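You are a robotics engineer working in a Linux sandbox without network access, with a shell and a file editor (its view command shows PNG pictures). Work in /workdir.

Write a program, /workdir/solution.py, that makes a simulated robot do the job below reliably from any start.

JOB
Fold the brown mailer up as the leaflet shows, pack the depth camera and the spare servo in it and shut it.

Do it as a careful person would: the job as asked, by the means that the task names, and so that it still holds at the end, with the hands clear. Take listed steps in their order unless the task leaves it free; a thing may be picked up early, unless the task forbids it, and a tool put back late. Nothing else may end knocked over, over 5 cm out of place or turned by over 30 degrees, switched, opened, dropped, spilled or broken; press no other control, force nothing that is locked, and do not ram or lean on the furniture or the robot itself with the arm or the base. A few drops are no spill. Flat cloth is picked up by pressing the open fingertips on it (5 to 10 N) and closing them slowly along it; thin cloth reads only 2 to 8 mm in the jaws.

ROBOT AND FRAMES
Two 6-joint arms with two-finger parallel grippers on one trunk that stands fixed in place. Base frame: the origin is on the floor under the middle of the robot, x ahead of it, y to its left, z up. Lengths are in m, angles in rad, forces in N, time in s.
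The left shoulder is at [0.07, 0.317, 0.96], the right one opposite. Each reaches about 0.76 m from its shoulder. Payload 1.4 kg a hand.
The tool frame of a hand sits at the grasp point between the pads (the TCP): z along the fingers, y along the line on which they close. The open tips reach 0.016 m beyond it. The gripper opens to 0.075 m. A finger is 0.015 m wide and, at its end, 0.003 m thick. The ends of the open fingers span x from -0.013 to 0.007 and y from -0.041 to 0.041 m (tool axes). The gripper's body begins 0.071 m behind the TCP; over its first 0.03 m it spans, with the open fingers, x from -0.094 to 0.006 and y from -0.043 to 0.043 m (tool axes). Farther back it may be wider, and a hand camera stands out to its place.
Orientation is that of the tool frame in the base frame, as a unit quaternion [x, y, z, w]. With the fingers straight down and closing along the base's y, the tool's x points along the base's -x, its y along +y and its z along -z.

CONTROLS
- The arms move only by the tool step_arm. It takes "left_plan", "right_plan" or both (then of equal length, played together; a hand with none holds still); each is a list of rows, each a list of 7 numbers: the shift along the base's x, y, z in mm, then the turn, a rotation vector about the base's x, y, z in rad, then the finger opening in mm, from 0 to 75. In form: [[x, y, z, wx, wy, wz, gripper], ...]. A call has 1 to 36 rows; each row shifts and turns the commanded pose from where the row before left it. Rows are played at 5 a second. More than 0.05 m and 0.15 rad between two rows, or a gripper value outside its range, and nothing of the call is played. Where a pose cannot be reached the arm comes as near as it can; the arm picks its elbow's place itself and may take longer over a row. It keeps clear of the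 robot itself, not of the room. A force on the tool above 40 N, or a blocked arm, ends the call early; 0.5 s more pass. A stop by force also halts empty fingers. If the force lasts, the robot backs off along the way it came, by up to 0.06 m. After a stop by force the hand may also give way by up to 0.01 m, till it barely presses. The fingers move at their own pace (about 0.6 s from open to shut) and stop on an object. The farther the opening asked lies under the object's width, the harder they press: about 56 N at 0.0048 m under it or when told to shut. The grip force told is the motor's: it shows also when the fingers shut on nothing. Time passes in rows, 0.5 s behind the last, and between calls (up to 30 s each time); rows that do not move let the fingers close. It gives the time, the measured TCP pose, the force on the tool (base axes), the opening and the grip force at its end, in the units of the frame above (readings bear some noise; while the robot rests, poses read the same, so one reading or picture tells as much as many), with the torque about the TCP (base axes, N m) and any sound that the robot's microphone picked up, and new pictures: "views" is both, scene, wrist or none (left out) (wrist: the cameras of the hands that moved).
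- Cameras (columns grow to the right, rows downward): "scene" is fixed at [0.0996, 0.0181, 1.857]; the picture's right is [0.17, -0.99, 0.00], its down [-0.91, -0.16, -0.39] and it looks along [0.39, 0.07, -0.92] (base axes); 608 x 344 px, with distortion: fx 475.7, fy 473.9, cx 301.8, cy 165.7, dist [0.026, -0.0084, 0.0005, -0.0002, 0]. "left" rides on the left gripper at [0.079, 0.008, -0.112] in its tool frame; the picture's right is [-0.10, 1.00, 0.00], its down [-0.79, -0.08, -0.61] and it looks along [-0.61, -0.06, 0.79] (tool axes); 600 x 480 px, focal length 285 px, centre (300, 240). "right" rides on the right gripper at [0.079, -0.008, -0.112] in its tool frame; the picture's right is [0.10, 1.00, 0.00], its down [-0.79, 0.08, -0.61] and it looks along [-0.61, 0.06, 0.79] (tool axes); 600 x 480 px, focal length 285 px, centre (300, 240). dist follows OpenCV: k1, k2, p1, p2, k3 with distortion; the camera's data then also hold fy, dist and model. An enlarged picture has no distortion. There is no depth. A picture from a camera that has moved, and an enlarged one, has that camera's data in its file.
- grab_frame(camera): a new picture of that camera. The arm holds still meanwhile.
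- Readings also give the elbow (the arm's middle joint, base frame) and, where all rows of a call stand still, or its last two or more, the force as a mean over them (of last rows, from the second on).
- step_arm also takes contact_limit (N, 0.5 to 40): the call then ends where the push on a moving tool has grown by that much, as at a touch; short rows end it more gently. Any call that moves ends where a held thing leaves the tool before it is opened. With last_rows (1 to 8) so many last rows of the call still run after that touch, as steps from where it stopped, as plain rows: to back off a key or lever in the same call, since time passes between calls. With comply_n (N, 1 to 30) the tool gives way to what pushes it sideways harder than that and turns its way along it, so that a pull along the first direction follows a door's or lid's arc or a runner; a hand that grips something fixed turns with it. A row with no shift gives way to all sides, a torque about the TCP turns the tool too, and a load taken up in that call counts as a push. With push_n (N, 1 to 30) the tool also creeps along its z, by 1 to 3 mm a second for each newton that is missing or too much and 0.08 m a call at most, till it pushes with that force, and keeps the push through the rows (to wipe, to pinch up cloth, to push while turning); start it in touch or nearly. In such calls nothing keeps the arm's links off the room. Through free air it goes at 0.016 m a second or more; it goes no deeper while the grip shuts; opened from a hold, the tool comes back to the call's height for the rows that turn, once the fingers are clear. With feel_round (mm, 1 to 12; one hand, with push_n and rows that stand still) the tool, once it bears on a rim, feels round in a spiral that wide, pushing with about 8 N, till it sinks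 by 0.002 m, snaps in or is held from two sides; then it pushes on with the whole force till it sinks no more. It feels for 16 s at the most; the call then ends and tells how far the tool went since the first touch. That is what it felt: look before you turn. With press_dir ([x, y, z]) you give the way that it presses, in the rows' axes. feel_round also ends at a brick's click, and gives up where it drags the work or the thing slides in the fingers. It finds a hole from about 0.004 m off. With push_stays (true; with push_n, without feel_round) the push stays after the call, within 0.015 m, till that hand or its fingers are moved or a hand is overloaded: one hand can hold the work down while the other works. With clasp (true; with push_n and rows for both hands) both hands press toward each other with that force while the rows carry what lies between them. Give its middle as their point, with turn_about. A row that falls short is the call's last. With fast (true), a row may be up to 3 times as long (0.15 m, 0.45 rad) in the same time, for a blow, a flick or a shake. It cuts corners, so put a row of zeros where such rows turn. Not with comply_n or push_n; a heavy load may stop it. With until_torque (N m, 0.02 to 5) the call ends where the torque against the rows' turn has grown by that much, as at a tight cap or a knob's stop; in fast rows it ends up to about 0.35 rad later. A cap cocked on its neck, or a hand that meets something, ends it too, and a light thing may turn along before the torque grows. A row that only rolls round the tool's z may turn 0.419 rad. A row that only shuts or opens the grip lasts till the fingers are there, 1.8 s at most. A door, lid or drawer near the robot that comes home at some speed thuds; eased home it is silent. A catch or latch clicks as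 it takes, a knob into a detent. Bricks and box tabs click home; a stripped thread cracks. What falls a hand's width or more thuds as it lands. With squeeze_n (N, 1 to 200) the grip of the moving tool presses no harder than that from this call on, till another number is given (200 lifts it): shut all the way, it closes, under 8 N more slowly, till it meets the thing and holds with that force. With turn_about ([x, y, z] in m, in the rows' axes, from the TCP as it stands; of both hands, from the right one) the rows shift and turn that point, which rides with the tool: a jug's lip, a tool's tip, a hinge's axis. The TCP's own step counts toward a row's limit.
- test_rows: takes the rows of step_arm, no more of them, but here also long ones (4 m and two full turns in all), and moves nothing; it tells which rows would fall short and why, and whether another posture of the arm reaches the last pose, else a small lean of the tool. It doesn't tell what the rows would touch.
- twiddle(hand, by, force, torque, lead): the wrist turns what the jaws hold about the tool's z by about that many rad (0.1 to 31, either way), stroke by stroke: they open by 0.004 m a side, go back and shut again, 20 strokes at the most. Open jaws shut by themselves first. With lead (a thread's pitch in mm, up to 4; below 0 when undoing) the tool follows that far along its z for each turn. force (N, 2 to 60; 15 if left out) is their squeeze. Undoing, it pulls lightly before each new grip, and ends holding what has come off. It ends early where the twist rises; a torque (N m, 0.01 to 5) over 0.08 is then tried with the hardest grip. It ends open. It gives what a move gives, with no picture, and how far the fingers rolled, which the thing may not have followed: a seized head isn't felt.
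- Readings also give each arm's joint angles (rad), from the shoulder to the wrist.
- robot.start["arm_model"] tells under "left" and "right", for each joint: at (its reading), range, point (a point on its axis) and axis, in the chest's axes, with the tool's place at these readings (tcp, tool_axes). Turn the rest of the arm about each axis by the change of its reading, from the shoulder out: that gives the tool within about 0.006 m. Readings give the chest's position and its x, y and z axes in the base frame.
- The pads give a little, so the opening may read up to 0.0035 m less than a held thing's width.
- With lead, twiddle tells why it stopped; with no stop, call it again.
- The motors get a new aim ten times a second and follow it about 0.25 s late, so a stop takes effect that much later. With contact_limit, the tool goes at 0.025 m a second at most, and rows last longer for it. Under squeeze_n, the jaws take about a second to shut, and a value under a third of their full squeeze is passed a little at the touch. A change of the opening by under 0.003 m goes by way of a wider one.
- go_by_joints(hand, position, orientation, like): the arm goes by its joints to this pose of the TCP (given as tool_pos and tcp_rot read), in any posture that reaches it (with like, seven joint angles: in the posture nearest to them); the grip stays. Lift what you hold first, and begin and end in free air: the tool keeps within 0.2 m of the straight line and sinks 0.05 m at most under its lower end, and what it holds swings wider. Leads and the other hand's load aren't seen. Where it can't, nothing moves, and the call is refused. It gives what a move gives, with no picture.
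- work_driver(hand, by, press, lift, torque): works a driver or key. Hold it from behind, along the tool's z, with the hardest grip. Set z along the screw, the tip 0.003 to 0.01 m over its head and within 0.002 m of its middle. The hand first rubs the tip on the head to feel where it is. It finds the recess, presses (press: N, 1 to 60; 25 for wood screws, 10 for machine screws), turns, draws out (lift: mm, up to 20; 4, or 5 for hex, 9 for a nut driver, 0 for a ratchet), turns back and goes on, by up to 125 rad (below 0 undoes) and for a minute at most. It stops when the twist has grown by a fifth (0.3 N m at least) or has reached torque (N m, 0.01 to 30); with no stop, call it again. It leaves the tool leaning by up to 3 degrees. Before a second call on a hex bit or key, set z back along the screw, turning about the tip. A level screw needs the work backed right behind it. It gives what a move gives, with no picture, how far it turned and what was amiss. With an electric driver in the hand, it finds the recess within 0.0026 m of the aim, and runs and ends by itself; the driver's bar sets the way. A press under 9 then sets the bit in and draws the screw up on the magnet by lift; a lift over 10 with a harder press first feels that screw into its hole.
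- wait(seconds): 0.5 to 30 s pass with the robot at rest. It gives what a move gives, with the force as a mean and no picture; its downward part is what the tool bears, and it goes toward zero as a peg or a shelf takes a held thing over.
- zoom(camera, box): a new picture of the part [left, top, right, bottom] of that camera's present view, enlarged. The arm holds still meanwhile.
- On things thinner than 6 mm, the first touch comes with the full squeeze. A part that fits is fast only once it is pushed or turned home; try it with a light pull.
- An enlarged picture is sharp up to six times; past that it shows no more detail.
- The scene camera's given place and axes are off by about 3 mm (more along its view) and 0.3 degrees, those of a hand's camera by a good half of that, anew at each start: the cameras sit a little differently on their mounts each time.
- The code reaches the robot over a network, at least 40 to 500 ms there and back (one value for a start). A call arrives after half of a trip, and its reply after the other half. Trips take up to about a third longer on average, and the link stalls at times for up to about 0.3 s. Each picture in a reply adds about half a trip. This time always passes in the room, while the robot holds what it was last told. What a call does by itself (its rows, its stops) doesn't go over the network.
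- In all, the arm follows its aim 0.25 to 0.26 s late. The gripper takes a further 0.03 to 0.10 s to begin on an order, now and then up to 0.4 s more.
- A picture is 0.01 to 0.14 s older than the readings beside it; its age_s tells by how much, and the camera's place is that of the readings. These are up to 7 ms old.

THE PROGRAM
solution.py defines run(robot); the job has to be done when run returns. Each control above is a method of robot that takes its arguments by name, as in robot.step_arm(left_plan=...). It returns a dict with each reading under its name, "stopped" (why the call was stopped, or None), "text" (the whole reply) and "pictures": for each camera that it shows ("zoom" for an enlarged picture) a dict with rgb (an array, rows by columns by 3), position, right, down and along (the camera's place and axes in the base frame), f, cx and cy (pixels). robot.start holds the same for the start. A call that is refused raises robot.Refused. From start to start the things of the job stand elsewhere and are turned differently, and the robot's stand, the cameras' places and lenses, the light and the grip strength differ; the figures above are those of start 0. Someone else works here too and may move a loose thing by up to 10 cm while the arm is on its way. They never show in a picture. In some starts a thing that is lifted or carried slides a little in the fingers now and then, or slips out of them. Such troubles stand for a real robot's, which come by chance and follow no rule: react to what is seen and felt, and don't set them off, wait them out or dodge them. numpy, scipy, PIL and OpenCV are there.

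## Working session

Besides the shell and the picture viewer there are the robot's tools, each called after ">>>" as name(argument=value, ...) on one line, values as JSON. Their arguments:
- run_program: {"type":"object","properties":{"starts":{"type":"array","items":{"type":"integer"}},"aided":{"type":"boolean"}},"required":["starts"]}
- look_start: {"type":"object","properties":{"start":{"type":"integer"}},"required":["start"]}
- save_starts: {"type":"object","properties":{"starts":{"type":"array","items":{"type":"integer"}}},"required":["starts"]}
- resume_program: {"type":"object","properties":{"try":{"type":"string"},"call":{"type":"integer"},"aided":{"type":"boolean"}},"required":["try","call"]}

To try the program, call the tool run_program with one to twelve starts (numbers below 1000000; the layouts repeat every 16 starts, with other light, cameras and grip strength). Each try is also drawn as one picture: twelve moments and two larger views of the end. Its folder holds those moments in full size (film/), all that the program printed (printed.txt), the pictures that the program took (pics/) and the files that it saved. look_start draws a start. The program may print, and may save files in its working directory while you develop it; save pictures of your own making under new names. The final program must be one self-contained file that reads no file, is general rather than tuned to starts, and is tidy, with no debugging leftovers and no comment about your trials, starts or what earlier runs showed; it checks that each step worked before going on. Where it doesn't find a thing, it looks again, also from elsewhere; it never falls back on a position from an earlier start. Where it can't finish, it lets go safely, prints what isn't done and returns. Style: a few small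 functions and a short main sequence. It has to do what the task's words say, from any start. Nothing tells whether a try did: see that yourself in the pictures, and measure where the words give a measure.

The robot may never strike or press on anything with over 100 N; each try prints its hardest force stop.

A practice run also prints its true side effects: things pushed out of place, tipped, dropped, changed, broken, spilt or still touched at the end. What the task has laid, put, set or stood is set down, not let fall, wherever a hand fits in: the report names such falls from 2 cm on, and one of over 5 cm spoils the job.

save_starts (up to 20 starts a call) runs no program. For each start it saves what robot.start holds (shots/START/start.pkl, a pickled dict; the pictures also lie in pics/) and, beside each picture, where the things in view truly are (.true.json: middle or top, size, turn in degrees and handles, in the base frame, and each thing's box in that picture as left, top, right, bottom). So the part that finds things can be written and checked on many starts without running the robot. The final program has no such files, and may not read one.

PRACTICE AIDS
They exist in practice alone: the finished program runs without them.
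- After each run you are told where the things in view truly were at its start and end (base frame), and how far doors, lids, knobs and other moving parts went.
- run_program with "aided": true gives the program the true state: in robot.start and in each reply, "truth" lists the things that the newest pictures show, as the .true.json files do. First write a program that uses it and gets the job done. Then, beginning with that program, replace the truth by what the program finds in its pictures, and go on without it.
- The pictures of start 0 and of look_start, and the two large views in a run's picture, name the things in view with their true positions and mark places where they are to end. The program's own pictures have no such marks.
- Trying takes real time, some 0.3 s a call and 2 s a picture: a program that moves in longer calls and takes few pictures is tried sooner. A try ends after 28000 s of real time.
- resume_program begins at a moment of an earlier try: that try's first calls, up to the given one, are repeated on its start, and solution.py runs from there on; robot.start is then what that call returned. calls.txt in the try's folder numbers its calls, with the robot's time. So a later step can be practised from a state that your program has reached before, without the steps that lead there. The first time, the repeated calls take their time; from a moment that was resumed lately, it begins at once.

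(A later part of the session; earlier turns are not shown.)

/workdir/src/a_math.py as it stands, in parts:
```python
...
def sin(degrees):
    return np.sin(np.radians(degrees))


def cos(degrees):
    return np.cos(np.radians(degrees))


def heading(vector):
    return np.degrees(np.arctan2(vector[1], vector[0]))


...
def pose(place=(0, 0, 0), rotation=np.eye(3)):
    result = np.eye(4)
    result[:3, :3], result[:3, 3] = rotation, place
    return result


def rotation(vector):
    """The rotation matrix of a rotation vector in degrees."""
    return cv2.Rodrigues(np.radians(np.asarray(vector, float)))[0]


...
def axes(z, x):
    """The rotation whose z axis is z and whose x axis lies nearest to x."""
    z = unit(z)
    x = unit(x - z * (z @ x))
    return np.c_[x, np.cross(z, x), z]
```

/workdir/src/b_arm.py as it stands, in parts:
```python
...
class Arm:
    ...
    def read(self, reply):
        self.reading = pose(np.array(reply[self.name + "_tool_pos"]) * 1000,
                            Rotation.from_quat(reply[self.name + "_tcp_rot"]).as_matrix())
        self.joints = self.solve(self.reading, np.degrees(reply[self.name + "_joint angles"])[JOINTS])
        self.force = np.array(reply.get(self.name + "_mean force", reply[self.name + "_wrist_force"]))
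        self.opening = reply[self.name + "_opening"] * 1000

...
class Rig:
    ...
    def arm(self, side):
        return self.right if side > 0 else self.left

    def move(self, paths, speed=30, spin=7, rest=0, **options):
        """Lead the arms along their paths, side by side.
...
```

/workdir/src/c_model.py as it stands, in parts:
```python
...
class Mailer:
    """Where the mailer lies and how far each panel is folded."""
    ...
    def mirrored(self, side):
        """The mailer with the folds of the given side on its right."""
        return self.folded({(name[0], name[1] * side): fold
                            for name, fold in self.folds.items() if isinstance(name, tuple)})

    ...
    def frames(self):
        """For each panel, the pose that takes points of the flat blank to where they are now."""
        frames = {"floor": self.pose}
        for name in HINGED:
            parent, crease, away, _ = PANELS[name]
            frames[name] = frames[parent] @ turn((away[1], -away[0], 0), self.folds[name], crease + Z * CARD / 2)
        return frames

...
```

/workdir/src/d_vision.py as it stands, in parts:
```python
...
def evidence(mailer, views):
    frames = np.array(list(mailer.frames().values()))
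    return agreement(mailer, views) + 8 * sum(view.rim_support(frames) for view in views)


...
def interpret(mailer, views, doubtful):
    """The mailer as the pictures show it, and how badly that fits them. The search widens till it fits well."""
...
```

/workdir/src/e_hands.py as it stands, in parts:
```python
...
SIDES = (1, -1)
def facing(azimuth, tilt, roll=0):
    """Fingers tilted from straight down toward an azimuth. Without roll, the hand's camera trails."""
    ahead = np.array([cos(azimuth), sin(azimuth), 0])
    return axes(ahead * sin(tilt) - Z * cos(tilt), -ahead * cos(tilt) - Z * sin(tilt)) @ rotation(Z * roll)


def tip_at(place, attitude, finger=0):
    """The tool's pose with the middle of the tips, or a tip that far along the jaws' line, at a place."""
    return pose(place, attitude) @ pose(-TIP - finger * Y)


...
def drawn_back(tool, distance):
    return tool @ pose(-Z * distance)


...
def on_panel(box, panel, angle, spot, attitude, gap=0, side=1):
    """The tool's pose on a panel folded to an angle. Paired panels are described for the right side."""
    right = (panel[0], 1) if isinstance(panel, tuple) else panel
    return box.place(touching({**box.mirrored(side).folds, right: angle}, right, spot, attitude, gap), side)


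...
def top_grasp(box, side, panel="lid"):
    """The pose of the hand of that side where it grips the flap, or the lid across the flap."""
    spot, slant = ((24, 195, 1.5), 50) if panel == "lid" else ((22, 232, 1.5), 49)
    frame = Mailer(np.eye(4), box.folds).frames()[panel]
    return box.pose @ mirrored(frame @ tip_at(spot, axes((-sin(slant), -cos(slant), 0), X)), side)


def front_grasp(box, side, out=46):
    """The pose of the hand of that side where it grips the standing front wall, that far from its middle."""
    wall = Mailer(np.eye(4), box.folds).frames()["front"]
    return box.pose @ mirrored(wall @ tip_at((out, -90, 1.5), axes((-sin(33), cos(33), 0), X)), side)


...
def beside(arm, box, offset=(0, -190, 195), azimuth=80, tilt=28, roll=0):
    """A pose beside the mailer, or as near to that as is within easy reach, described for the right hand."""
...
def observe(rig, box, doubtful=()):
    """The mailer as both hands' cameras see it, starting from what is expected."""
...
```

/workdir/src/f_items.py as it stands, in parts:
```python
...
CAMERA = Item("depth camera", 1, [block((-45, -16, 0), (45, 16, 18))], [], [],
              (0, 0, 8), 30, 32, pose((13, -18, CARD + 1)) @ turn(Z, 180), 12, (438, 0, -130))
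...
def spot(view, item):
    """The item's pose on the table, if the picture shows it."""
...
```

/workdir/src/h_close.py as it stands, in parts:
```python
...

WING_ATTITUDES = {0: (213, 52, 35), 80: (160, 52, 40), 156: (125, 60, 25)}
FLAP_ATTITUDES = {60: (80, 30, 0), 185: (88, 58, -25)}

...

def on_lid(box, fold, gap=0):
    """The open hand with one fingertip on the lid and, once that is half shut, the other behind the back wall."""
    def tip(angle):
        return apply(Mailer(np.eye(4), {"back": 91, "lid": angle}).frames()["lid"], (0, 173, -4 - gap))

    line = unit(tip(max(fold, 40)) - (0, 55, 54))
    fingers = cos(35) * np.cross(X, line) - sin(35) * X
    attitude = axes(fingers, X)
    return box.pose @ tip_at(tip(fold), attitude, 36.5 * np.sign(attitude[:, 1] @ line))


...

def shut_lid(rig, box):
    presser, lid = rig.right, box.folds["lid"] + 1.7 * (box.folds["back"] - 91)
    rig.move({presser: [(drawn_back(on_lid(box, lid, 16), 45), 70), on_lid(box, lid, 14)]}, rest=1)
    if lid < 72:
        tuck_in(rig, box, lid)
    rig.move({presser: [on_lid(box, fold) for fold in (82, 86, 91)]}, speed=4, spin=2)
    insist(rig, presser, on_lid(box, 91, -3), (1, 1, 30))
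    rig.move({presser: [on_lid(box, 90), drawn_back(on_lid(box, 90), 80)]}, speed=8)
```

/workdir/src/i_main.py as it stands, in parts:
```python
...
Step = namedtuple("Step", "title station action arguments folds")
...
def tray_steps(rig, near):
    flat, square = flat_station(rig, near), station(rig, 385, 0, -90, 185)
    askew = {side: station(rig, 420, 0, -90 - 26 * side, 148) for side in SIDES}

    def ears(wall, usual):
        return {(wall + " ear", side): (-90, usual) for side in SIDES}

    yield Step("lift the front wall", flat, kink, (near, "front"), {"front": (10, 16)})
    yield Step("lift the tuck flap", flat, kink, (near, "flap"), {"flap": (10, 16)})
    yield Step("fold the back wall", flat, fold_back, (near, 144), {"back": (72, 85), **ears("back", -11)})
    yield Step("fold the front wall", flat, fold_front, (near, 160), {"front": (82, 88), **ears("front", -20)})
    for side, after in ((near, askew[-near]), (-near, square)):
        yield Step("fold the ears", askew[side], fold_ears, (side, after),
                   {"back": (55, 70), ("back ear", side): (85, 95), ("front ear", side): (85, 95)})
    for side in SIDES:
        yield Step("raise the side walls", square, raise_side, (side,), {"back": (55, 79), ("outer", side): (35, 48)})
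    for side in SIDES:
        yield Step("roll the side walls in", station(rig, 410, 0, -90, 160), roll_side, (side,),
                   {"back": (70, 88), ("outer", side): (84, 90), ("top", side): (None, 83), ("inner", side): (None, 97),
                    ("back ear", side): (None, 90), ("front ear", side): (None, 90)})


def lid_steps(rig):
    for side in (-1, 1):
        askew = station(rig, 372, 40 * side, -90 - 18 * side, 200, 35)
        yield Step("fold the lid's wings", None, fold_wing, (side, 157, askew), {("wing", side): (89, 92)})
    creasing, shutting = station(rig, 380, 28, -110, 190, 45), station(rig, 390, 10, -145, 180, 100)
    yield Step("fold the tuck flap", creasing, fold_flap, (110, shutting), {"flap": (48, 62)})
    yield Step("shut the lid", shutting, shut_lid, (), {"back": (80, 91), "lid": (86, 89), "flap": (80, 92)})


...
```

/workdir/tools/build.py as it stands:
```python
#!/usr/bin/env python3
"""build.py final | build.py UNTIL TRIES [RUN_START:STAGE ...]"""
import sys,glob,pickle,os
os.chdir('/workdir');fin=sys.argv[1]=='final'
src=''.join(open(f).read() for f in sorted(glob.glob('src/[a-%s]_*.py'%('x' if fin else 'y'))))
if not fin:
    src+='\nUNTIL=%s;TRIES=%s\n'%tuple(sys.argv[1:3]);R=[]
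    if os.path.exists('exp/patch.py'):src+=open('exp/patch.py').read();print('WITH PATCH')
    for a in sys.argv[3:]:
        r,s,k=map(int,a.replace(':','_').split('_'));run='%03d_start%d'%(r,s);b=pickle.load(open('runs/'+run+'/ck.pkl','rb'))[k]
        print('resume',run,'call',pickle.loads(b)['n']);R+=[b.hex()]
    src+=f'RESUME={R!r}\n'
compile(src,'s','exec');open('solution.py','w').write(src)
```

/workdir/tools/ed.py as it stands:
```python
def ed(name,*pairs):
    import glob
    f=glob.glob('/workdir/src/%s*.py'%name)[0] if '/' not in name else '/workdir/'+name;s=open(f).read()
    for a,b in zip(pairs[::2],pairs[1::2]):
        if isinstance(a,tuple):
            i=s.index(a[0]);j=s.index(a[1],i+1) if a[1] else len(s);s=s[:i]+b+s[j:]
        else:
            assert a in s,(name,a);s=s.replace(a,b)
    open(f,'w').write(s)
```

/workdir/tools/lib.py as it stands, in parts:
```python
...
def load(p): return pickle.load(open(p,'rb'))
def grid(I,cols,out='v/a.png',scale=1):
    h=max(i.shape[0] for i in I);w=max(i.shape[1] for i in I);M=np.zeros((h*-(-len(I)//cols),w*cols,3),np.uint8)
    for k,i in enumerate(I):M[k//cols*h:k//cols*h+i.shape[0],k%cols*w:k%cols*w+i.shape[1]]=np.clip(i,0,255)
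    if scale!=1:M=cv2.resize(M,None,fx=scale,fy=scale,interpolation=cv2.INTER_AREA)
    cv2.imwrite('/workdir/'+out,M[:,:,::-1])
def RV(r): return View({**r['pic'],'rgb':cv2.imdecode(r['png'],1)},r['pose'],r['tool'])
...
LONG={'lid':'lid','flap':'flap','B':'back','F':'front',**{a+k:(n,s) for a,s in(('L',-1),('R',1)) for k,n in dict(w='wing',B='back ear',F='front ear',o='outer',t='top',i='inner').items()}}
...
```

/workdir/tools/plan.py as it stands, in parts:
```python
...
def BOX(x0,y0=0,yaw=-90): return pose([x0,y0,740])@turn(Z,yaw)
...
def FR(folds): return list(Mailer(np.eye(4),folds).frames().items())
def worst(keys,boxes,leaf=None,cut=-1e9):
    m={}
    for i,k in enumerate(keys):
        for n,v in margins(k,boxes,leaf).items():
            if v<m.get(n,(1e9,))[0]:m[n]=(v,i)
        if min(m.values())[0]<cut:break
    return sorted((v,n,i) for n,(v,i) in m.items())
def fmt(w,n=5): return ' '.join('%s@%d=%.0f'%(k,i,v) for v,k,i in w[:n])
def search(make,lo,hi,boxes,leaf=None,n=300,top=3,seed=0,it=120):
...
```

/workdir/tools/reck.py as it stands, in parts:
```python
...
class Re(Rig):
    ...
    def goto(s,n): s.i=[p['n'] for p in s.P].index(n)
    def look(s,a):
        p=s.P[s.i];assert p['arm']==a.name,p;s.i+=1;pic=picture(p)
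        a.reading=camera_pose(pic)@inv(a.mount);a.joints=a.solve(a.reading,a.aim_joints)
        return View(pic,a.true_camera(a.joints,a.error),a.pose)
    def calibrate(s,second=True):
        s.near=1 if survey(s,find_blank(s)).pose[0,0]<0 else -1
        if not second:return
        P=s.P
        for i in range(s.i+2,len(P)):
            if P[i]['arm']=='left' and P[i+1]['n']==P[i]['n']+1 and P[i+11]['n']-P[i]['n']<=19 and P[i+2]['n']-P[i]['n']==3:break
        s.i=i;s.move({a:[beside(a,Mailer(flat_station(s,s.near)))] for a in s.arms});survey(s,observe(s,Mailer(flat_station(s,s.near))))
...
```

```bash
cd /workdir; cat > /tmp/p.py <<'E'
exec(open('/workdir/tools/plan.py').read())
B0={'front':88,'back':86,'lid':0,'flap':10,**{(n,s):90 for n in('outer','top','inner','front ear','back ear') for s in SIDES},('wing',1):92,('wing',-1):92}
def make(x,y,slant,out=32,ang=110):
    K=[]
    for f,l,g,back in[(10,0,45,60),(10,0,45,0),(40,-9,2,0),(75,-20,2,0),(ang,-26,2,0),(85,-12,2,0),(60,5,25,0),(60,5,25,60)]:
        M=Mailer(np.eye(4),{**B0,'flap':f,'lid':l});T=drawn_back(mirrored(M.frames()['flap']@tip_at((x,y,1.5),axes((-sin(slant),-cos(slant),0),X)),-1),back)
        K.append((FR(M.folds),{-1:(T,g,{'x':0,'flap':62}),1:(front_grasp(M,1,out),2,{'x':0,'front':45})}))
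    return K
BX=[BOX(380,28,-110),BOX(395,28,-110)]
for a in[(22,232,49),(12,232,49),(12,238,49),(22,240,49),(22,240,45),(10,240,52),(22,236,40),(15,240,47),(5,240,55)]:
    w=worst(make(*a),BX,185);print(a,fmt(w,7),'|',fmt([x for x in w if 'L(wing' in x[1]],1))
E
python3 /tmp/p.py; cat > /tmp/w.py <<'E'
exec(open('/workdir/tools/lib.py').read())
for d in sorted(glob.glob('/workdir/runs/06[14]_*/rec.pkl')):
    R=load(d);o=[]
    for i,r in enumerate(R):
        if r.get('doubtful')==['flap'] and r['M'][1]['back']>30 or any(type(n) is tuple and n[0]=='wing' for n in r.get('doubtful',())):
            W=[('wing',-1),('wing',1)] if r['doubtful']==['flap'] else []
            S,mf=interpret(Mailer(*r['M']),[RV(R[i-1]),RV(r)],r['doubtful']+W)
            o+=['%s %.0f/%.0f'%(k,S.folds[LONG[k]],r['A'][k]) for k in('Lw','Rw') if LONG[k] in r['doubtful']+W]+['|']
    print(d[14:25],*o)
E
python3 /tmp/w.py
```

```text
(22, 232, 49) L(wing,-1)@4=-1 arms@4=-1 Lj4@0=5 Lreach@0=10 R(wing,1)@6=14 Rfront@0=15 Lflap@2=16 | L(wing,-1)@4=-1
(12, 232, 49) arms@4=-9 L(wing,-1)@4=-1 Lj4@0=7 Lflap@2=10 Lreach@0=11 R(wing,1)@6=14 Rfront@0=15 | L(wing,-1)@4=-1
(12, 238, 49) arms@4=-6 L(wing,-1)@4=0 Lj4@0=6 Lreach@0=10 Lflap@2=14 R(wing,1)@6=14 Rfront@0=15 | L(wing,-1)@4=0
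(22, 240, 49) L(wing,-1)@4=-1 arms@4=-0 Lj4@0=3 Lreach@0=8 R(wing,1)@6=14 Rfront@0=15 R(inner,1)@0=20 | L(wing,-1)@4=-1
(22, 240, 45) arms@4=-4 L(wing,-1)@4=-1 Lj4@0=4 Lreach@0=8 R(wing,1)@6=14 Rfront@0=15 R(inner,1)@0=20 | L(wing,-1)@4=-1
(10, 240, 52) arms@4=-4 L(wing,-1)@4=-1 Lj4@0=5 Lreach@0=10 Lflap@2=13 R(wing,1)@6=14 Rfront@0=15 | L(wing,-1)@4=-1
(22, 236, 40) arms@4=-10 L(wing,-1)@4=1 Lj4@0=6 Lreach@0=8 R(wing,1)@6=14 Rfront@0=15 R(inner,1)@0=20 | L(wing,-1)@4=1
(15, 240, 47) arms@4=-7 L(wing,-1)@4=2 Lj4@0=5 Lreach@0=9 R(wing,1)@6=14 Rfront@0=15 Lflap@2=19 | L(wing,-1)@4=2
(5, 240, 55) arms@4=-4 L(wing,-1)@4=-1 Lj4@0=5 Lflap@2=9 Lreach@0=11 R(wing,1)@6=14 Rfront@0=15 | L(wing,-1)@4=-1
061_start22 Lw 91/89 | Rw 92/95 | Lw 91/89 Rw 96/95 |
061_start28
061_start36 Lw 91/88 | Rw 91/93 | Lw 88/86 Rw 96/92 |
061_start51 Lw 92/93 | Rw 92/92 | Lw 92/93 Rw 92/92 |
061_start53 Lw 92/90 | Rw 92/94 | Lw 88/86 Rw 94/94 |
061_start57 Lw 88/85 | Lw 94/93 | Rw 95/93 | Lw 94/93 Rw 94/93 |
061_start58 Lw 92/94 | Rw 93/94 | Lw 92/94 Rw 96/94 |
061_start61 Lw 93/92 | Rw 92/92 | Lw 88/88 Rw 92/92 |
061_start62 Lw 96/95 | Rw 90/87 | Lw 87/87 Rw 90/87 |
061_start63 Lw 92/94 | Rw 90/88 | Lw 92/92 Rw 90/88 |
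061_start64 Lw 92/93 | Rw 93/88 | Lw 92/93 Rw 93/88 |
061_start65 Lw 92/92 | Rw 96/94 | Lw 85/86 Rw 96/94 |
064_start28 Lw 92/91 | Rw 92/92 | Lw 92/89 Rw 92/92 |
064_start55 Lw 92/94 | Rw 92/94 | Lw 92/94 Rw 100/94 |
064_start56 Lw 89/90 | Rw 92/97 | Lw 86/85 Rw 97/96 |
064_start59 Lw 95/95 | Rw 92/91 | Lw 95/95 Rw 94/91 |
064_start60 Lw 92/91 | Rw 92/94 | Lw 87/86 Rw 94/94 |
064_start66 Lw 92/94 | Rw 92/91 | Lw 87/86 Rw 92/91 |
064_start71 Lw 84/86 | Lw 98/98 | Rw 92/94 | Lw 98/98 Rw 96/94 |
064_start82 Lw 92/88 | Rw 96/96 | Lw 88/85 Rw 97/96 |
```

```bash
cd /workdir && cat > /tmp/p.py <<'E'
exec(open('/workdir/tools/plan.py').read())
B0={'front':88,'back':85,'lid':0,'flap':10,**{(n,s):90 for n in('outer','top','inner','front ear','back ear') for s in SIDES},('wing',1):92,('wing',-1):92}
def make(x,y,slant,hs=33,lean=22,tw=0,ang=108,out=32):
    K=[]
    for f,l,g,back in[(10,0,45,60),(10,0,45,0),(40,-lean*.3,2,0),(75,-lean*.7,2,0),(ang,-lean,2,0),(85,-lean*.4,2,0),(60,5,25,0),(60,5,25,60)]:
        M=Mailer(np.eye(4),{**B0,'flap':f,'lid':l});T=drawn_back(mirrored(M.frames()['flap']@tip_at((x,y,1.5),axes((-sin(slant),-cos(slant),0),X)),-1),back)
        K.append((FR(M.folds),{-1:(T,g,{'x':0,'flap':62}),1:(M.frames()['front']@tip_at((out,-90,1.5),rotation(X*tw)@axes((-sin(hs),cos(hs),0),X)),2,{'x':0,'front':45})}))
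    return K
BX=[BOX(380,28,-110),BOX(395,28,-110)]
if __name__=='__main__':
  for a in[(22,232,49),(22,240,40),(22,242,35),(30,242,35),(36,242,30),(45,242,30),(22,242,38,33,35),(22,242,38,42,30),(30,242,35,42,30),(30,242,35,42,22),(45,244,49),(50,244,45),(50,244,35),(36,242,30,45,30)]:
    w=worst(make(*a),BX,185);print(a,fmt(w,6),'|',fmt([x for x in w if 'L(wing' in x[1]],1))
E
python3 /tmp/p.py
```

```text
(22, 232, 49) L(wing,-1)@4=-1 arms@4=0 Lj4@0=2 Lreach@0=7 Rfront@0=15 Lflap@2=16 | L(wing,-1)@4=-1
(22, 240, 40) arms@4=-13 Lj4@0=1 Lreach@0=4 L(wing,-1)@4=5 Rfront@0=15 R(wing,1)@6=16 | L(wing,-1)@4=5
(22, 242, 35) arms@5=-16 Lj4@0=0 Lreach@0=2 L(wing,-1)@4=11 Rfront@0=15 R(wing,1)@6=16 | L(wing,-1)@4=11
(30, 242, 35) arms@4=-14 Lj4@0=-1 Lreach@0=2 L(wing,-1)@4=6 Rfront@0=15 R(wing,1)@6=16 | L(wing,-1)@4=6
(36, 242, 30) arms@4=-14 Lj4@0=-2 Lreach@0=0 L(wing,-1)@4=7 Rfront@0=15 R(wing,1)@6=16 | L(wing,-1)@4=7
(45, 242, 30) arms@4=-11 Lj4@0=-3 L(wing,-1)@4=-0 Lreach@0=-0 Rfront@0=15 R(wing,1)@6=16 | L(wing,-1)@4=-0
(22, 242, 38, 33, 35) arms@4=-10 Lj4@0=1 Lreach@0=3 L(wing,-1)@4=8 Rfront@0=15 R(wing,1)@6=16 | L(wing,-1)@4=8
(22, 242, 38, 42, 30) arms@4=-5 Lj4@0=1 Lreach@0=3 L(wing,-1)@4=8 Rfront@0=9 R(top,1)@0=12 | L(wing,-1)@4=8
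(30, 242, 35, 42, 30) arms@4=-3 Lj4@0=-1 Lreach@0=2 L(wing,-1)@4=6 Rfront@0=9 R(top,1)@0=12 | L(wing,-1)@4=6
(30, 242, 35, 42, 22) arms@4=-3 Lj4@0=-1 Lreach@0=2 L(wing,-1)@4=6 Rfront@0=9 R(top,1)@0=12 | L(wing,-1)@4=6
(45, 244, 49) Lj4@0=-6 L(wing,-1)@4=-1 Lreach@0=1 Rfront@0=15 R(wing,1)@6=16 Lj6@7=17 | L(wing,-1)@4=-1
(50, 244, 45) Lj4@0=-6 L(wing,-1)@4=-2 Lreach@0=1 Rfront@0=15 arms@4=15 R(wing,1)@6=16 | L(wing,-1)@4=-2
(50, 244, 35) Lj4@0=-4 arms@4=-3 L(wing,-1)@4=-1 Lreach@0=0 Rfront@0=15 R(wing,1)@6=16 | L(wing,-1)@4=-1
(36, 242, 30, 45, 30) Lj4@0=-2 arms@4=-1 Lreach@0=0 L(wing,-1)@4=7 Rfront@0=7 R(top,1)@0=9 | L(wing,-1)@4=7
```

```bash
cd /workdir && cat > /tmp/p2.py <<'E'
exec(open('/workdir/tools/plan.py').read())
B0={'front':88,'back':86,'lid':0,'flap':63,**{(n,s):90 for n in('outer','top','inner','front ear','back ear') for s in SIDES},('wing',1):92,('wing',-1):92}
BX=[BOX(390,10,-138),BOX(390,10,-152),BOX(450,10,-145)]
def mk(s):
  def make(az,tilt,roll):
    K=[]
    for lid,f,gap,back in[(0,80,14,60),(0,80,0,0),(0,118,0,0),(25,118,0,0)]:
        M=Mailer(np.eye(4),{**B0,'lid':lid,('wing',s):f});T=drawn_back(on_panel(M,('wing',s),f,(114,172),facing(az,tilt,roll),gap,s),back)
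        K.append((FR(M.folds),{s:(T,0,{('wing',s):-30})}))
    return K
  return make
for s in SIDES:
    print(s,fmt(worst(mk(s)(160,52,40),BX,175),6))
    search(mk(s),(60,20,-100),(220,80,100),BX,175,n=250,it=90)
E
time python3 /tmp/p2.py
```

```text
1 Rflap@3=0 R(wing,1)@3=3 Rlid@3=4 Rbody@3=10 Rbase@0=23 Rj6@0=35
[164.  58. -87.] Rflap@3=16 Rbody@0=21 Rbase@0=22 Rj5@0=26 Rlid@3=26 R(wing,1)@3=27
[168.  56. -91.] Rflap@3=15 Rbody@0=21 Rbase@0=22 Rnear@0=23 Rlid@3=24 R(wing,1)@3=25
[164.  60. -86.] Rflap@3=17 Rbody@0=18 Rbase@0=21 Rnear@0=23 Rj5@0=24 Rlid@3=27
-1 Lreach@0=-70 Lj4@0=-31 Lflap@3=0 L(wing,-1)@3=3 Llid@3=4 Lleaf@1=14
[115.  67.  60.] Lj5@0=13 Lflap@3=15 Lface@0=16 L(wing,-1)@1=31 Lreach@0=34 L(top,-1)@3=36
[107.  74. -63.] Lface@0=10 Lj5@0=13 Lflap@3=14 Lj6@0=15 Lj4@3=20 Lfront@3=30
[118.  65.  79.] Lj5@0=14 Lflap@3=16 Lface@0=19 Lreach@0=22 L(wing,-1)@1=30 L(top,-1)@3=37
real	0m14.290s
user	0m14.359s
sys	0m0.104s
```

```bash
cd /workdir && cat > /tmp/v.py <<'E'
__name__='x'
exec(open('/workdir/tools/reck.py').read())
cases=[]
SH={'front':89,'back':91,'lid':89,'flap':92,**{(n,s):v for n,v in(('outer',90),('top',90),('inner',90),('front ear',90),('back ear',90),('wing',92)) for s in SIDES}}
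for st,c0 in((106,477),(107,501)):
    r=Re(65,st);r.calibrate();B=Mailer(*pickle.loads(load(r.d+'ck.pkl')[16])['box']);r.goto(c0);r.i+=1
    r.move({a:[beside(a,B)] for a in r.arms})
    while r.i<len(r.P):
        n=r.P[r.i]['n'];V=[r.look(a) for a in r.arms]
        best=max((interpret(Mailer(B.pose,{**SH,'lid':l,'flap':f}),V,['lid','flap'])[0] for l,f in((15,55),(52,45))),key=lambda m:evidence(m,V))
        cases.append((st,n,B.pose,V,best));B=best
pickle.dump([(a,b,c,[v.__dict__ for v in V],(m.pose,m.folds)) for a,b,c,V,m in cases],open('/workdir/v/shutcases.pkl','wb'))
S=lambda m:'(%.0f %.0f %.0f) B%.0f l%.0f f%.0f'%(*m.pose[:2,3],heading(m.pose[:,0]),m.folds['back'],m.folds['lid'],m.folds['flap'])
for st,n,P,V,best in cases:
    o=[st,n,S(best),'%.0f'%evidence(best,V)]
    for D in(['back','lid','flap'],['lid','flap','back'],['flap','lid']):
        m,mf=interpret(Mailer(P,SH),V,D);o+=['|',S(m)[-12:],'%.3f %.0f'%(mf,evidence(m,V)-evidence(best,V))]
    print(*o)
E
time python3 /tmp/v.py
```

```text
106 493 (388 30 -142) B91 l51 f56 28433 |  B62 l87 f17 0.058 -2677 |  B91 l50 f56 0.001 17 | B86 l82 f-23 0.132 -2813
106 510 (391 35 -140) B88 l54 f54 29098 |  B73 l73 f35 0.020 -1682 |  B88 l54 f53 0.002 2 |  B87 l55 f52 0.001 30
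106 527 (393 37 -135) B87 l56 f40 28917 |  B87 l56 f40 0.001 -1 |  B87 l56 f40 0.001 -1 |  B87 l56 f40 0.001 -1
106 537 (414 21 -146) B88 l54 f23 30534 |  B86 l56 f22 0.002 -23 |  B90 l52 f24 0.003 -133 |  B87 l60 f-6 0.054 -1169
106 554 (416 20 -146) B88 l56 f26 29484 |  B88 l57 f26 0.003 -16 |  B88 l57 f26 0.003 -16 |  B88 l57 f26 0.003 -16
106 564 (392 6 -146) B88 l55 f20 29384 |  B88 l55 f20 0.001 -19 |  B88 l55 f20 0.001 -19 |  B88 l55 f20 0.001 -19
106 581 (394 8 -146) B87 l57 f25 29643 |  B87 l58 f24 0.002 9 |  B87 l58 f24 0.002 9 |  B87 l58 f24 0.002 9
107 517 (367 57 -147) B90 l19 f62 34782 |  B91 l17 f62 0.001 -57 |  B91 l17 f63 0.001 -38 |  B90 l29 f24 0.083 -2019
107 527 (446 7 -150) B89 l25 f56 33023 |  B91 l23 f57 0.046 -21 |  B89 l25 f56 0.042 15 |  B87 l35 f26 0.090 -677
107 537 (431 -2 -151) B91 l23 f19 38100 |  B91 l24 f19 0.040 -20 |  B91 l23 f20 0.043 -19 |  B91 l24 f20 0.040 -17
107 547 (395 4 -145) B91 l22 f19 38724 |  B91 l22 f20 0.012 -79 |  B91 l22 f20 0.012 -79 |  B91 l22 f20 0.012 -79
107 564 (406 3 -143) B92 l50 f39 29887 |  B91 l50 f41 0.005 -22 |  B91 l50 f41 0.005 -22 |  B91 l50 f41 0.005 -22
107 581 (410 -0 -145) B91 l55 f27 28977 |  B94 l50 f32 0.004 -21 |  B94 l50 f32 0.004 -21 |  B94 l50 f32 0.004 -21
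107 598 (412 -3 -145) B91 l55 f27 29032 |  B92 l53 f28 0.004 41 |  B92 l53 f28 0.004 41 |  B92 l53 f28 0.004 41
107 615 (418 -7 -144) B91 l55 f26 28980 |  B90 l56 f23 0.003 -3 |  B91 l55 f24 0.004 -35 | B88 l74 f-45 0.039 -1403
real	6m9.897s
user	6m8.994s
sys	0m1.699s
```

```bash
cd /workdir && cat > /tmp/t1.py <<'E'
exec(open('/workdir/tools/ed.py').read())
ed('e_hands','((22, 232, 1.5), 49)','((22, 236, 1.5), 49)')
ed('h_close','''WING_ATTITUDES = {''','''WINGS = [("wing", side) for side in SIDES]
WING_ATTITUDES = {''','''FLAP_ATTITUDES = {''','''PRESSING_ATTITUDES = {1: facing(164, 58, -87), -1: facing(115, 67, 60)}
FLAP_ATTITUDES = {''','''def on_lid(box''','''def press_wings(rig, box):
    """Press the wings inward from both sides at once, till neither would land on a side wall."""
    def at(arm, fold, gap=0):
        return on_panel(box, ("wing", arm.side), fold, (114, 172), PRESSING_ATTITUDES[arm.side], gap, arm.side)

    for angle in (122, 137):
        if box.folds["lid"] > 35 or min(box.folds[wing] for wing in WINGS) >= 90:
            break
        outside = {arm: drawn_back(at(arm, 80, 16), 60) for arm in rig.arms}
        rig.move({arm: [(outside[arm], 0)] for arm in rig.arms}, rest=1)
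        rig.move({arm: [at(arm, 80, 12)] for arm in rig.arms}, speed=20, rest=1)
        rig.move({arm: [at(arm, fold) for fold in np.linspace(80, angle, 5)] for arm in rig.arms}, speed=5, rest=15)
        rig.move({arm: [at(arm, 100), at(arm, 80, 12), outside[arm]] for arm in rig.arms}, speed=10)
        box = observe(rig, box, ["lid", "flap", *WINGS])
    return box


def on_lid(box''','''def shut_lid(rig, box):
''','''def shut_lid(rig, box):
    box = press_wings(rig, box)
''')
ed('i_main','''    yield Step("fold the tuck flap", creasing, fold_flap, (110, shutting), {"flap": (48, 62)})
    yield Step("shut the lid", shutting, shut_lid, (), {"back": (80, 91), "lid": (86, 89), "flap": (80, 92)})
''','''    wings = dict.fromkeys(WINGS, (-90, 90))
    yield Step("fold the tuck flap", creasing, fold_flap, (110, shutting), {"flap": (48, 62), **wings})
    yield Step("shut the lid", None, shut_lid, (), {"lid": (86, 89), "flap": (80, 92), "back": (80, 91), **wings})
''','("top", side): (None, 83), ("inner", side): (None, 97)','("top", side): (None, 90), ("inner", side): (None, 90)')
E
python3 /tmp/t1.py; python3 tools/build.py 17 3 65_106:16 65_107:16
```

```text
resume 065_start106 call 477
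resume 065_start107 call 501
```

>>> resume_program(try="065_start107", call=501, aided=true)

```text
start 107: the program ran to its end; ended at 1338 s after 37 calls; force stops 0; side effects: none; picture: runs/069_start107/film.png
truly, at the start (base frame, m): brown mailer middle [0.416, -0.017, 0.741], turned -96.0 degrees; depth camera middle [0.358, -0.314, 0.749], turned -64.0 degrees; brown mailer inside top [0.42, -0.017, 0.743], turned -96.0 degrees; spare servo middle [0.383, 0.296, 0.75], turned 124.0 degrees; brown mailer right front ear middle [0.325, -0.11, 0.741], turned to -0.0 degrees (shut 90.0, open 0.0); brown mailer right wall top middle [0.401, -0.164, 0.741], turned to -0.0 degrees (shut 90.0, open 0.0); brown mailer right outer wall middle [0.404, -0.13, 0.741], turned to -0.0 degrees (shut 90.0, open 0.0); brown mailer right inner wall middle [0.397, -0.196, 0.741], turned to -0.0 degrees (shut 90.0, open 0.0); brown mailer front wall middle [0.335, -0.008, 0.741], turned to 0.0 degrees (shut 90.0, open 0.0); brown mailer left front ear middle [0.347, 0.094, 0.741], turned to -0.0 degrees (shut 90.0, open 0.0); brown mailer right back ear middle [0.486, -0.127, 0.741], turned to 0.0 degrees (shut 90.0, open 0.0); brown mailer back wall middle [0.498, -0.025, 0.741], turned to -0.0 degrees (shut 90.0, open 0.0); brown mailer left outer wall middle [0.429, 0.097, 0.741], turned to -0.0 degrees (shut 90.0, open 0.0); brown mailer left wall top middle [0.432, 0.13, 0.741], turned to -0.0 degrees (shut 90.0, open 0.0); brown mailer left inner wall middle [0.436, 0.163, 0.741], turned to -0.0 degrees (shut 90.0, open 0.0); brown mailer right lid wing middle [0.568, -0.128, 0.741], turned to 0.0 degrees (shut 90.0, open 0.0)
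truly, at the end (base frame, m): brown mailer left wall top middle [0.45, 0.098, 0.803], turned to 89.6 degrees (shut 90.0, open 0.0); brown mailer left front ear middle [0.433, 0.124, 0.772], turned to 89.4 degrees (shut 90.0, open 0.0); brown mailer right wall top middle [0.316, 0.009, 0.803], turned to 88.5 degrees (shut 90.0, open 0.0); brown mailer front wall middle [0.353, 0.098, 0.772], turned to 86.1 degrees (shut 90.0, open 0.0); brown mailer tuck flap middle [0.356, 0.094, 0.771], turned to 88.1 degrees (shut 90.0, open 0.0); brown mailer back wall middle [0.411, 0.011, 0.772], turned to 91.3 degrees (shut 90.0, open 0.0); brown mailer left lid wing middle [0.444, 0.092, 0.778], turned to 89.0 degrees (shut 90.0, open 0.0); brown mailer lid middle [0.383, 0.053, 0.8], turned to 91.4 degrees (shut 90.0, open 0.0); brown mailer left inner wall middle [0.447, 0.096, 0.773], turned to 89.8 degrees (shut 90.0, open 0.0); brown mailer left outer wall middle [0.452, 0.1, 0.772], turned to 89.5 degrees (shut 90.0, open 0.0); brown mailer right lid wing middle [0.324, 0.013, 0.778], turned to 91.6 degrees (shut 90.0, open 0.0); brown mailer right inner wall middle [0.319, 0.011, 0.773], turned to 90.8 degrees (shut 90.0, open 0.0); brown mailer right outer wall middle [0.313, 0.007, 0.772], turned to 89.5 degrees (shut 90.0, open 0.0)
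truly, parts that move: brown mailer right front ear turns from 90 (shut) to 0 (open) degrees: -0 at the start, -0 to -0 on the way, -0 at the end; brown mailer right wall top turns from 90 (shut) to 0 (open) degrees: -0 at the start, -0 to 89 on the way, 88.5 at the end; brown mailer right outer wall turns from 90 (shut) to 0 (open) degrees: -0 at the start, -0 to 89.5 on the way, 89.5 at the end; brown mailer right inner wall turns from 90 (shut) to 0 (open) degrees: -0 at the start, -0 to 90.8 on the way, 90.8 at the end; brown mailer front wall turns from 90 (shut) to 0 (open) degrees: 0 at the start, 0 to 86.2 on the way, 86.1 at the end; brown mailer left front ear turns from 90 (shut) to 0 (open) degrees: -0 at the start, -0 to 89.4 on the way, 89.4 at the end; brown mailer right back ear turns from 90 (shut) to 0 (open) degrees: 0 at the start, 0 to 89.5 on the way, 89.5 at the end; brown mailer back wall turns from 90 (shut) to 0 (open) degrees: -0 at the start, -0 to 91.3 on the way, 91.3 at the end
The mailer is folded, packed and shut.
```

```bash
cd /workdir; cat $(ls -d runs/* | tail -1)/moves.txt | cut -c1-200
```

```text
502 shut_lid r(12 90 91)g70.1 B=84 F=86 LF=89 Lo=90 Lt=90 Lw=83 RB=89 Ri=90 Ro=90 Rt=89 Rw=92 flap=62 lid=-2
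503 tuck_in l(11 45 205)
504 tuck_in l(8 -24 135) r(13 47 95)g70.1 B=91 flap=108 lid=14
505 tuck_in l(10 -42 106) r(12 32 90)g69.8 flap=113 lid=27
506 tuck_in l(14 -37 88) r(10 36 92)F(-4 6 4)g70.1 d(-3 -11 0) flap=120
507 tuck_in l(15 -30 75) r(8 45 88)F(-5 5 4)g70.1 d(-2 -10 0) Lw=84 flap=123
508 tuck_in l(15 -37 57) r(9 40 84)g70.1 Lw=88 lid=41
509 tuck_in r(9 40 84)F(-2 5 8)g70.1 d(-2 -2 1) lid=42
510 tuck_in l(16 -42 130) d(0 -17 -2) flap=73 lid=18
511 shut_lid r(9 74 70)g69.8 d(1 -9 0) flap=80 lid=13
512 insist r(10 74 67)g69.8 d(-0 -2 0) flap=82 lid=12
513 insist r(12 75 63)F(5 6 5)g69.8
514 insist r(11 75 58)F(3 5 6)g69.8 d(1 -2 -2) flap=84
515 shut_lid r(53 94 131)g70.1
516 observe l(-83 -119 199) r(118 207 203) d(0 6 1) flap=62 lid=16
520  see (367 55 -146) e(-14 1 0) mf0.00 lid=15/16 flap=60/62 B=92/91 Lw=90/88 Rw=90/92
520 AGAIN shut the lid
521 shut_lid r(12 54 95)g70.1
522 tuck_in l(14 -24 183)
523 tuck_in l(9 -33 138) r(13 45 90)g70.1 flap=95 lid=21
524 tuck_in l(10 -42 106) r(12 26 82)g70.1 flap=111 lid=37
525 tuck_in l(10 -50 87) r(10 20 79)g70.1 flap=113 lid=49
526 tuck_in l(11 -55 74) r(9 17 75)g70.1 flap=109 lid=58
527 tuck_in l(10 -60 60) r(9 15 71)g70.1 flap=103 lid=67
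528 tuck_in r(9 14 68)g70.1 flap=101 lid=72
529 tuck_in l(8 -87 131)
530 shut_lid r(9 13 62)g70.1 flap=94 lid=85
531 insist r(9 14 61)g70.1 flap=92 lid=87
532 insist r(10 16 59)g70.1 Lw=89 flap=90 lid=89
533 insist r(13 18 57)g70.1 flap=88 lid=91
534 shut_lid r(53 28 124)g70.1
535 observe l(-83 -166 194) r(98 160 194)
537  see (369 55 -147) e(-14 2 -2) mf0.00 lid=89/91 flap=92/88 B=91/91 Lw=90/89 Rw=90/92
538 _ l(-83 -166 195) Li=90
538 == 17 shut the lid t=1338
end t=1338
```

```bash
cd /workdir && python3 - <<'E'
exec(open('/workdir/tools/ed.py').read())
ed('i_main','dict.fromkeys(WINGS, (-90, 90))','dict.fromkeys(WINGS, (-90, 88))')
E
python3 tools/reck.py 65 107 501 16 | head -1 & python3 tools/reck.py 65 106 477 16 | head -1; wait; python3 tools/build.py 17 3 65_106:16 65_107:16; python3 -c "
import pickle
for s in(106,107):print(pickle.loads(pickle.load(open('runs/065_start%d/ck.pkl'%s,'rb'))[16])['box'][1]['wing',-1])"
```

```text
(np.int64(190), np.int64(640)) [393.2  12.2] -142.999999999855 {'front': 90, 'back': 87, 'lid': -2, 'flap': 64, ('wing', -1): 88, ('wing', 1): 92}
(np.int64(285), np.int64(745)) [393.6  11.9] -143.499999999855 {'front': 88, 'back': 82, 'lid': 0, 'flap': 63, ('wing', -1): 88, ('wing', 1): 92}
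resume 065_start106 call 477
resume 065_start107 call 501
88.0
88.0
```

>>> resume_program(try="065_start107", call=501, aided=true)

```text
start 107: the program ran to its end; ended at 1335 s after 34 calls; force stops 0; side effects: none; picture: runs/070_start107/film.png
truly, at the start (base frame, m): brown mailer middle [0.416, -0.017, 0.741], turned -96.0 degrees; depth camera middle [0.358, -0.314, 0.749], turned -64.0 degrees; brown mailer inside top [0.42, -0.017, 0.743], turned -96.0 degrees; spare servo middle [0.383, 0.296, 0.75], turned 124.0 degrees; brown mailer right front ear middle [0.325, -0.11, 0.741], turned to -0.0 degrees (shut 90.0, open 0.0); brown mailer right wall top middle [0.401, -0.164, 0.741], turned to -0.0 degrees (shut 90.0, open 0.0); brown mailer right outer wall middle [0.404, -0.13, 0.741], turned to -0.0 degrees (shut 90.0, open 0.0); brown mailer right inner wall middle [0.397, -0.196, 0.741], turned to -0.0 degrees (shut 90.0, open 0.0); brown mailer front wall middle [0.335, -0.008, 0.741], turned to 0.0 degrees (shut 90.0, open 0.0); brown mailer left front ear middle [0.347, 0.094, 0.741], turned to -0.0 degrees (shut 90.0, open 0.0); brown mailer right back ear middle [0.486, -0.127, 0.741], turned to 0.0 degrees (shut 90.0, open 0.0); brown mailer back wall middle [0.498, -0.025, 0.741], turned to -0.0 degrees (shut 90.0, open 0.0); brown mailer left outer wall middle [0.429, 0.097, 0.741], turned to -0.0 degrees (shut 90.0, open 0.0); brown mailer left wall top middle [0.432, 0.13, 0.741], turned to -0.0 degrees (shut 90.0, open 0.0); brown mailer left inner wall middle [0.436, 0.163, 0.741], turned to -0.0 degrees (shut 90.0, open 0.0); brown mailer right lid wing middle [0.568, -0.128, 0.741], turned to 0.0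 degrees (shut 90.0, open 0.0)
truly, at the end (base frame, m): brown mailer right wall top middle [0.345, -0.036, 0.803], turned to 88.6 degrees (shut 90.0, open 0.0); brown mailer left wall top middle [0.475, 0.058, 0.803], turned to 89.2 degrees (shut 90.0, open 0.0); brown mailer left front ear middle [0.456, 0.083, 0.772], turned to 89.4 degrees (shut 90.0, open 0.0); brown mailer front wall middle [0.378, 0.054, 0.772], turned to 85.6 degrees (shut 90.0, open 0.0); brown mailer tuck flap middle [0.381, 0.05, 0.771], turned to 88.1 degrees (shut 90.0, open 0.0); brown mailer right lid wing middle [0.353, -0.032, 0.778], turned to 91.7 degrees (shut 90.0, open 0.0); brown mailer back wall middle [0.44, -0.03, 0.772], turned to 91.3 degrees (shut 90.0, open 0.0); brown mailer left lid wing middle [0.468, 0.052, 0.778], turned to 92.3 degrees (shut 90.0, open 0.0); brown mailer right outer wall middle [0.342, -0.038, 0.772], turned to 89.5 degrees (shut 90.0, open 0.0); brown mailer right inner wall middle [0.348, -0.034, 0.773], turned to 90.7 degrees (shut 90.0, open 0.0); brown mailer left outer wall middle [0.477, 0.06, 0.772], turned to 89.5 degrees (shut 90.0, open 0.0); brown mailer left inner wall middle [0.471, 0.056, 0.773], turned to 90.1 degrees (shut 90.0, open 0.0); brown mailer lid middle [0.41, 0.011, 0.8], turned to 91.4 degrees (shut 90.0, open 0.0)
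truly, parts that move: brown mailer right front ear turns from 90 (shut) to 0 (open) degrees: -0 at the start, -0 to -0 on the way, -0 at the end; brown mailer right wall top turns from 90 (shut) to 0 (open) degrees: -0 at the start, -0 to 89 on the way, 88.6 at the end; brown mailer right outer wall turns from 90 (shut) to 0 (open) degrees: -0 at the start, -0 to 89.5 on the way, 89.5 at the end; brown mailer right inner wall turns from 90 (shut) to 0 (open) degrees: -0 at the start, -0 to 90.7 on the way, 90.7 at the end; brown mailer front wall turns from 90 (shut) to 0 (open) degrees: 0 at the start, 0 to 86.2 on the way, 85.6 at the end; brown mailer left front ear turns from 90 (shut) to 0 (open) degrees: -0 at the start, -0 to 89.4 on the way, 89.4 at the end; brown mailer right back ear turns from 90 (shut) to 0 (open) degrees: 0 at the start, 0 to 89.5 on the way, 89.5 at the end; brown mailer back wall turns from 90 (shut) to 0 (open) degrees: -0 at the start, -0 to 91.3 on the way, 91.3 at the end
The mailer is folded, packed and shut.
```

```bash
cd /workdir; cat $(ls -d runs/* | tail -1)/moves.txt | cut -c1-200
```

```text
502 press_win l(-116 -32 149) r(162 8 161) B=84 F=86 LF=89 Lo=90 Lt=90 Lw=83 RB=89 Ri=90 Ro=90 Rt=89 Rw=92 flap=62 lid=-2
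503 press_win l(-87 16 128) r(110 22 133)
504 press_win l(-43 19 124) r(68 25 130) Lw=117 Rw=115 lid=-4
505 press_win l(-117 -28 145) r(157 6 166) Lw=92 Rw=92
506 observe l(-95 -158 197) r(126 151 203)
510  see (391 14 -143) e(-16 4 1) mf0.04 lid=-3/-4 flap=61/62 F=90/86 Lw=88/92 Rw=93/92
511 press_win l(-114 -33 149) r(160 5 157)
512 press_win l(-85 17 128) r(108 22 128)
513 press_win l(-32 25 124) r(57 26 124) Lw=130 Rw=130 lid=-5
514 press_win l(-115 -28 146) r(157 -2 161) Lw=92 Rw=92
515 observe l(-98 -163 193) r(127 144 194)
517  see (393 12 -143) e(-16 3 0) mf0.01 lid=-4/-5 flap=61/62 F=90/86 Lw=96/92 Rw=93/92
518 shut_lid r(13 88 80)F(-4 6 -4)g71.9
519 tuck_in l(13 52 203)
520 tuck_in l(8 -26 136) r(12 44 89)g69.8 B=91 flap=103 lid=18
521 tuck_in l(13 -45 103) r(11 26 82)g69.8 flap=110 lid=36
522 tuck_in l(14 -52 87) r(10 21 79)g69.8 lid=47
523 tuck_in l(12 -56 72) r(8 17 75)g69.8 lid=57
524 tuck_in l(13 -59 59) r(8 15 72)g69.8 flap=106 lid=66
525 tuck_in r(8 13 69)g69.8 flap=104 lid=71
526 tuck_in l(11 -85 130) flap=101
527 shut_lid r(8 12 62)g69.8 flap=93 lid=86
528 insist r(10 14 60)g69.8 flap=90 lid=90
529 insist r(12 16 58)g69.8 flap=88 lid=91
530 insist r(13 17 58)g69.8
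531 shut_lid r(54 30 123)g69.8
532 observe l(-93 -166 196) r(123 146 195)g73.8
534  see (395 13 -143) e(-15 2 1) mf0.00 lid=93/91 flap=92/88 B=92/91 Lw=88/92 Rw=88/92
535 _ l(-93 -166 196) Li=90
535 == 17 shut the lid t=1334
end t=1334
```

```bash
cd /workdir && cat > /tmp/t1.py <<'E'
exec(open('/workdir/tools/ed.py').read())
ed('h_close','''WINGS = [("wing", side) for side in SIDES]
''','',('def press_wings','def on_lid'),'''def press_wings(rig, box):
    """Press the wings inward from both sides at once, so that neither lands on a side wall."""
    def at(arm, fold, gap=0):
        return on_panel(box, ("wing", arm.side), fold, (114, 172), PRESSING_ATTITUDES[arm.side], gap, arm.side)

    outside = {arm: drawn_back(at(arm, 80, 16), 60) for arm in rig.arms}
    rig.move({arm: [(outside[arm], 0)] for arm in rig.arms}, rest=1)
    rig.move({arm: [at(arm, 80, 12)] for arm in rig.arms}, speed=20, rest=1)
    rig.move({arm: [at(arm, fold) for fold in range(80, 131, 10)] for arm in rig.arms}, speed=5, rest=10)
    rig.move({arm: [at(arm, 100), at(arm, 80, 12), outside[arm]] for arm in rig.arms}, speed=10)


''','''    box = press_wings(rig, box)
''','''    if box.folds["lid"] < 35:
        press_wings(rig, box)
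        box = observe(rig, box, ["lid", "flap"])
''')
ed('i_main','''    wings = dict.fromkeys(WINGS, (-90, 88))
''','',', **wings}','}','(side, 157, askew)','(side, 159, askew)')
E
python3 /tmp/t1.py; cat > /tmp/v.py <<'E'
__name__='x'
exec(open('/workdir/tools/reck.py').read())
r=Re(65,109);r.calibrate(False);print(r.free_strip,[(p['n'],p['arm'][0]) for p in r.P[r.i:r.i+24]])
I=[]
while len(I)<15:
    p=r.P[r.i];a=r.left if p['arm']=='left' else r.right;a.aim_joints=a.zero;v=r.look(a)
    if a is r.right:
        P=spot(v,CAMERA);im=np.clip(v.rgb,0,255).astype('u1')[:340,50:550].copy();cv2.putText(im,'%d %s'%(p['n'],None if P is None else P[:2,3].round()),(4,24),0,.9,(255,255,0),2);I.append(im)
grid(I,5,scale=.6)
E
python3 /tmp/v.py
```

```text
(np.int64(255), np.int64(705)) [(31, 'l'), (33, 'l'), (35, 'l'), (37, 'l'), (49, 'l'), (51, 'l'), (53, 'r'), (55, 'r'), (57, 'r'), (59, 'r'), (71, 'r'), (73, 'r'), (75, 'r'), (77, 'r'), (79, 'r'), (81, 'r'), (83, 'r'), (85, 'r'), (87, 'r'), (92, 'r'), (94, 'r'), (96, 'r'), (98, 'r'), (100, 'r')]
```

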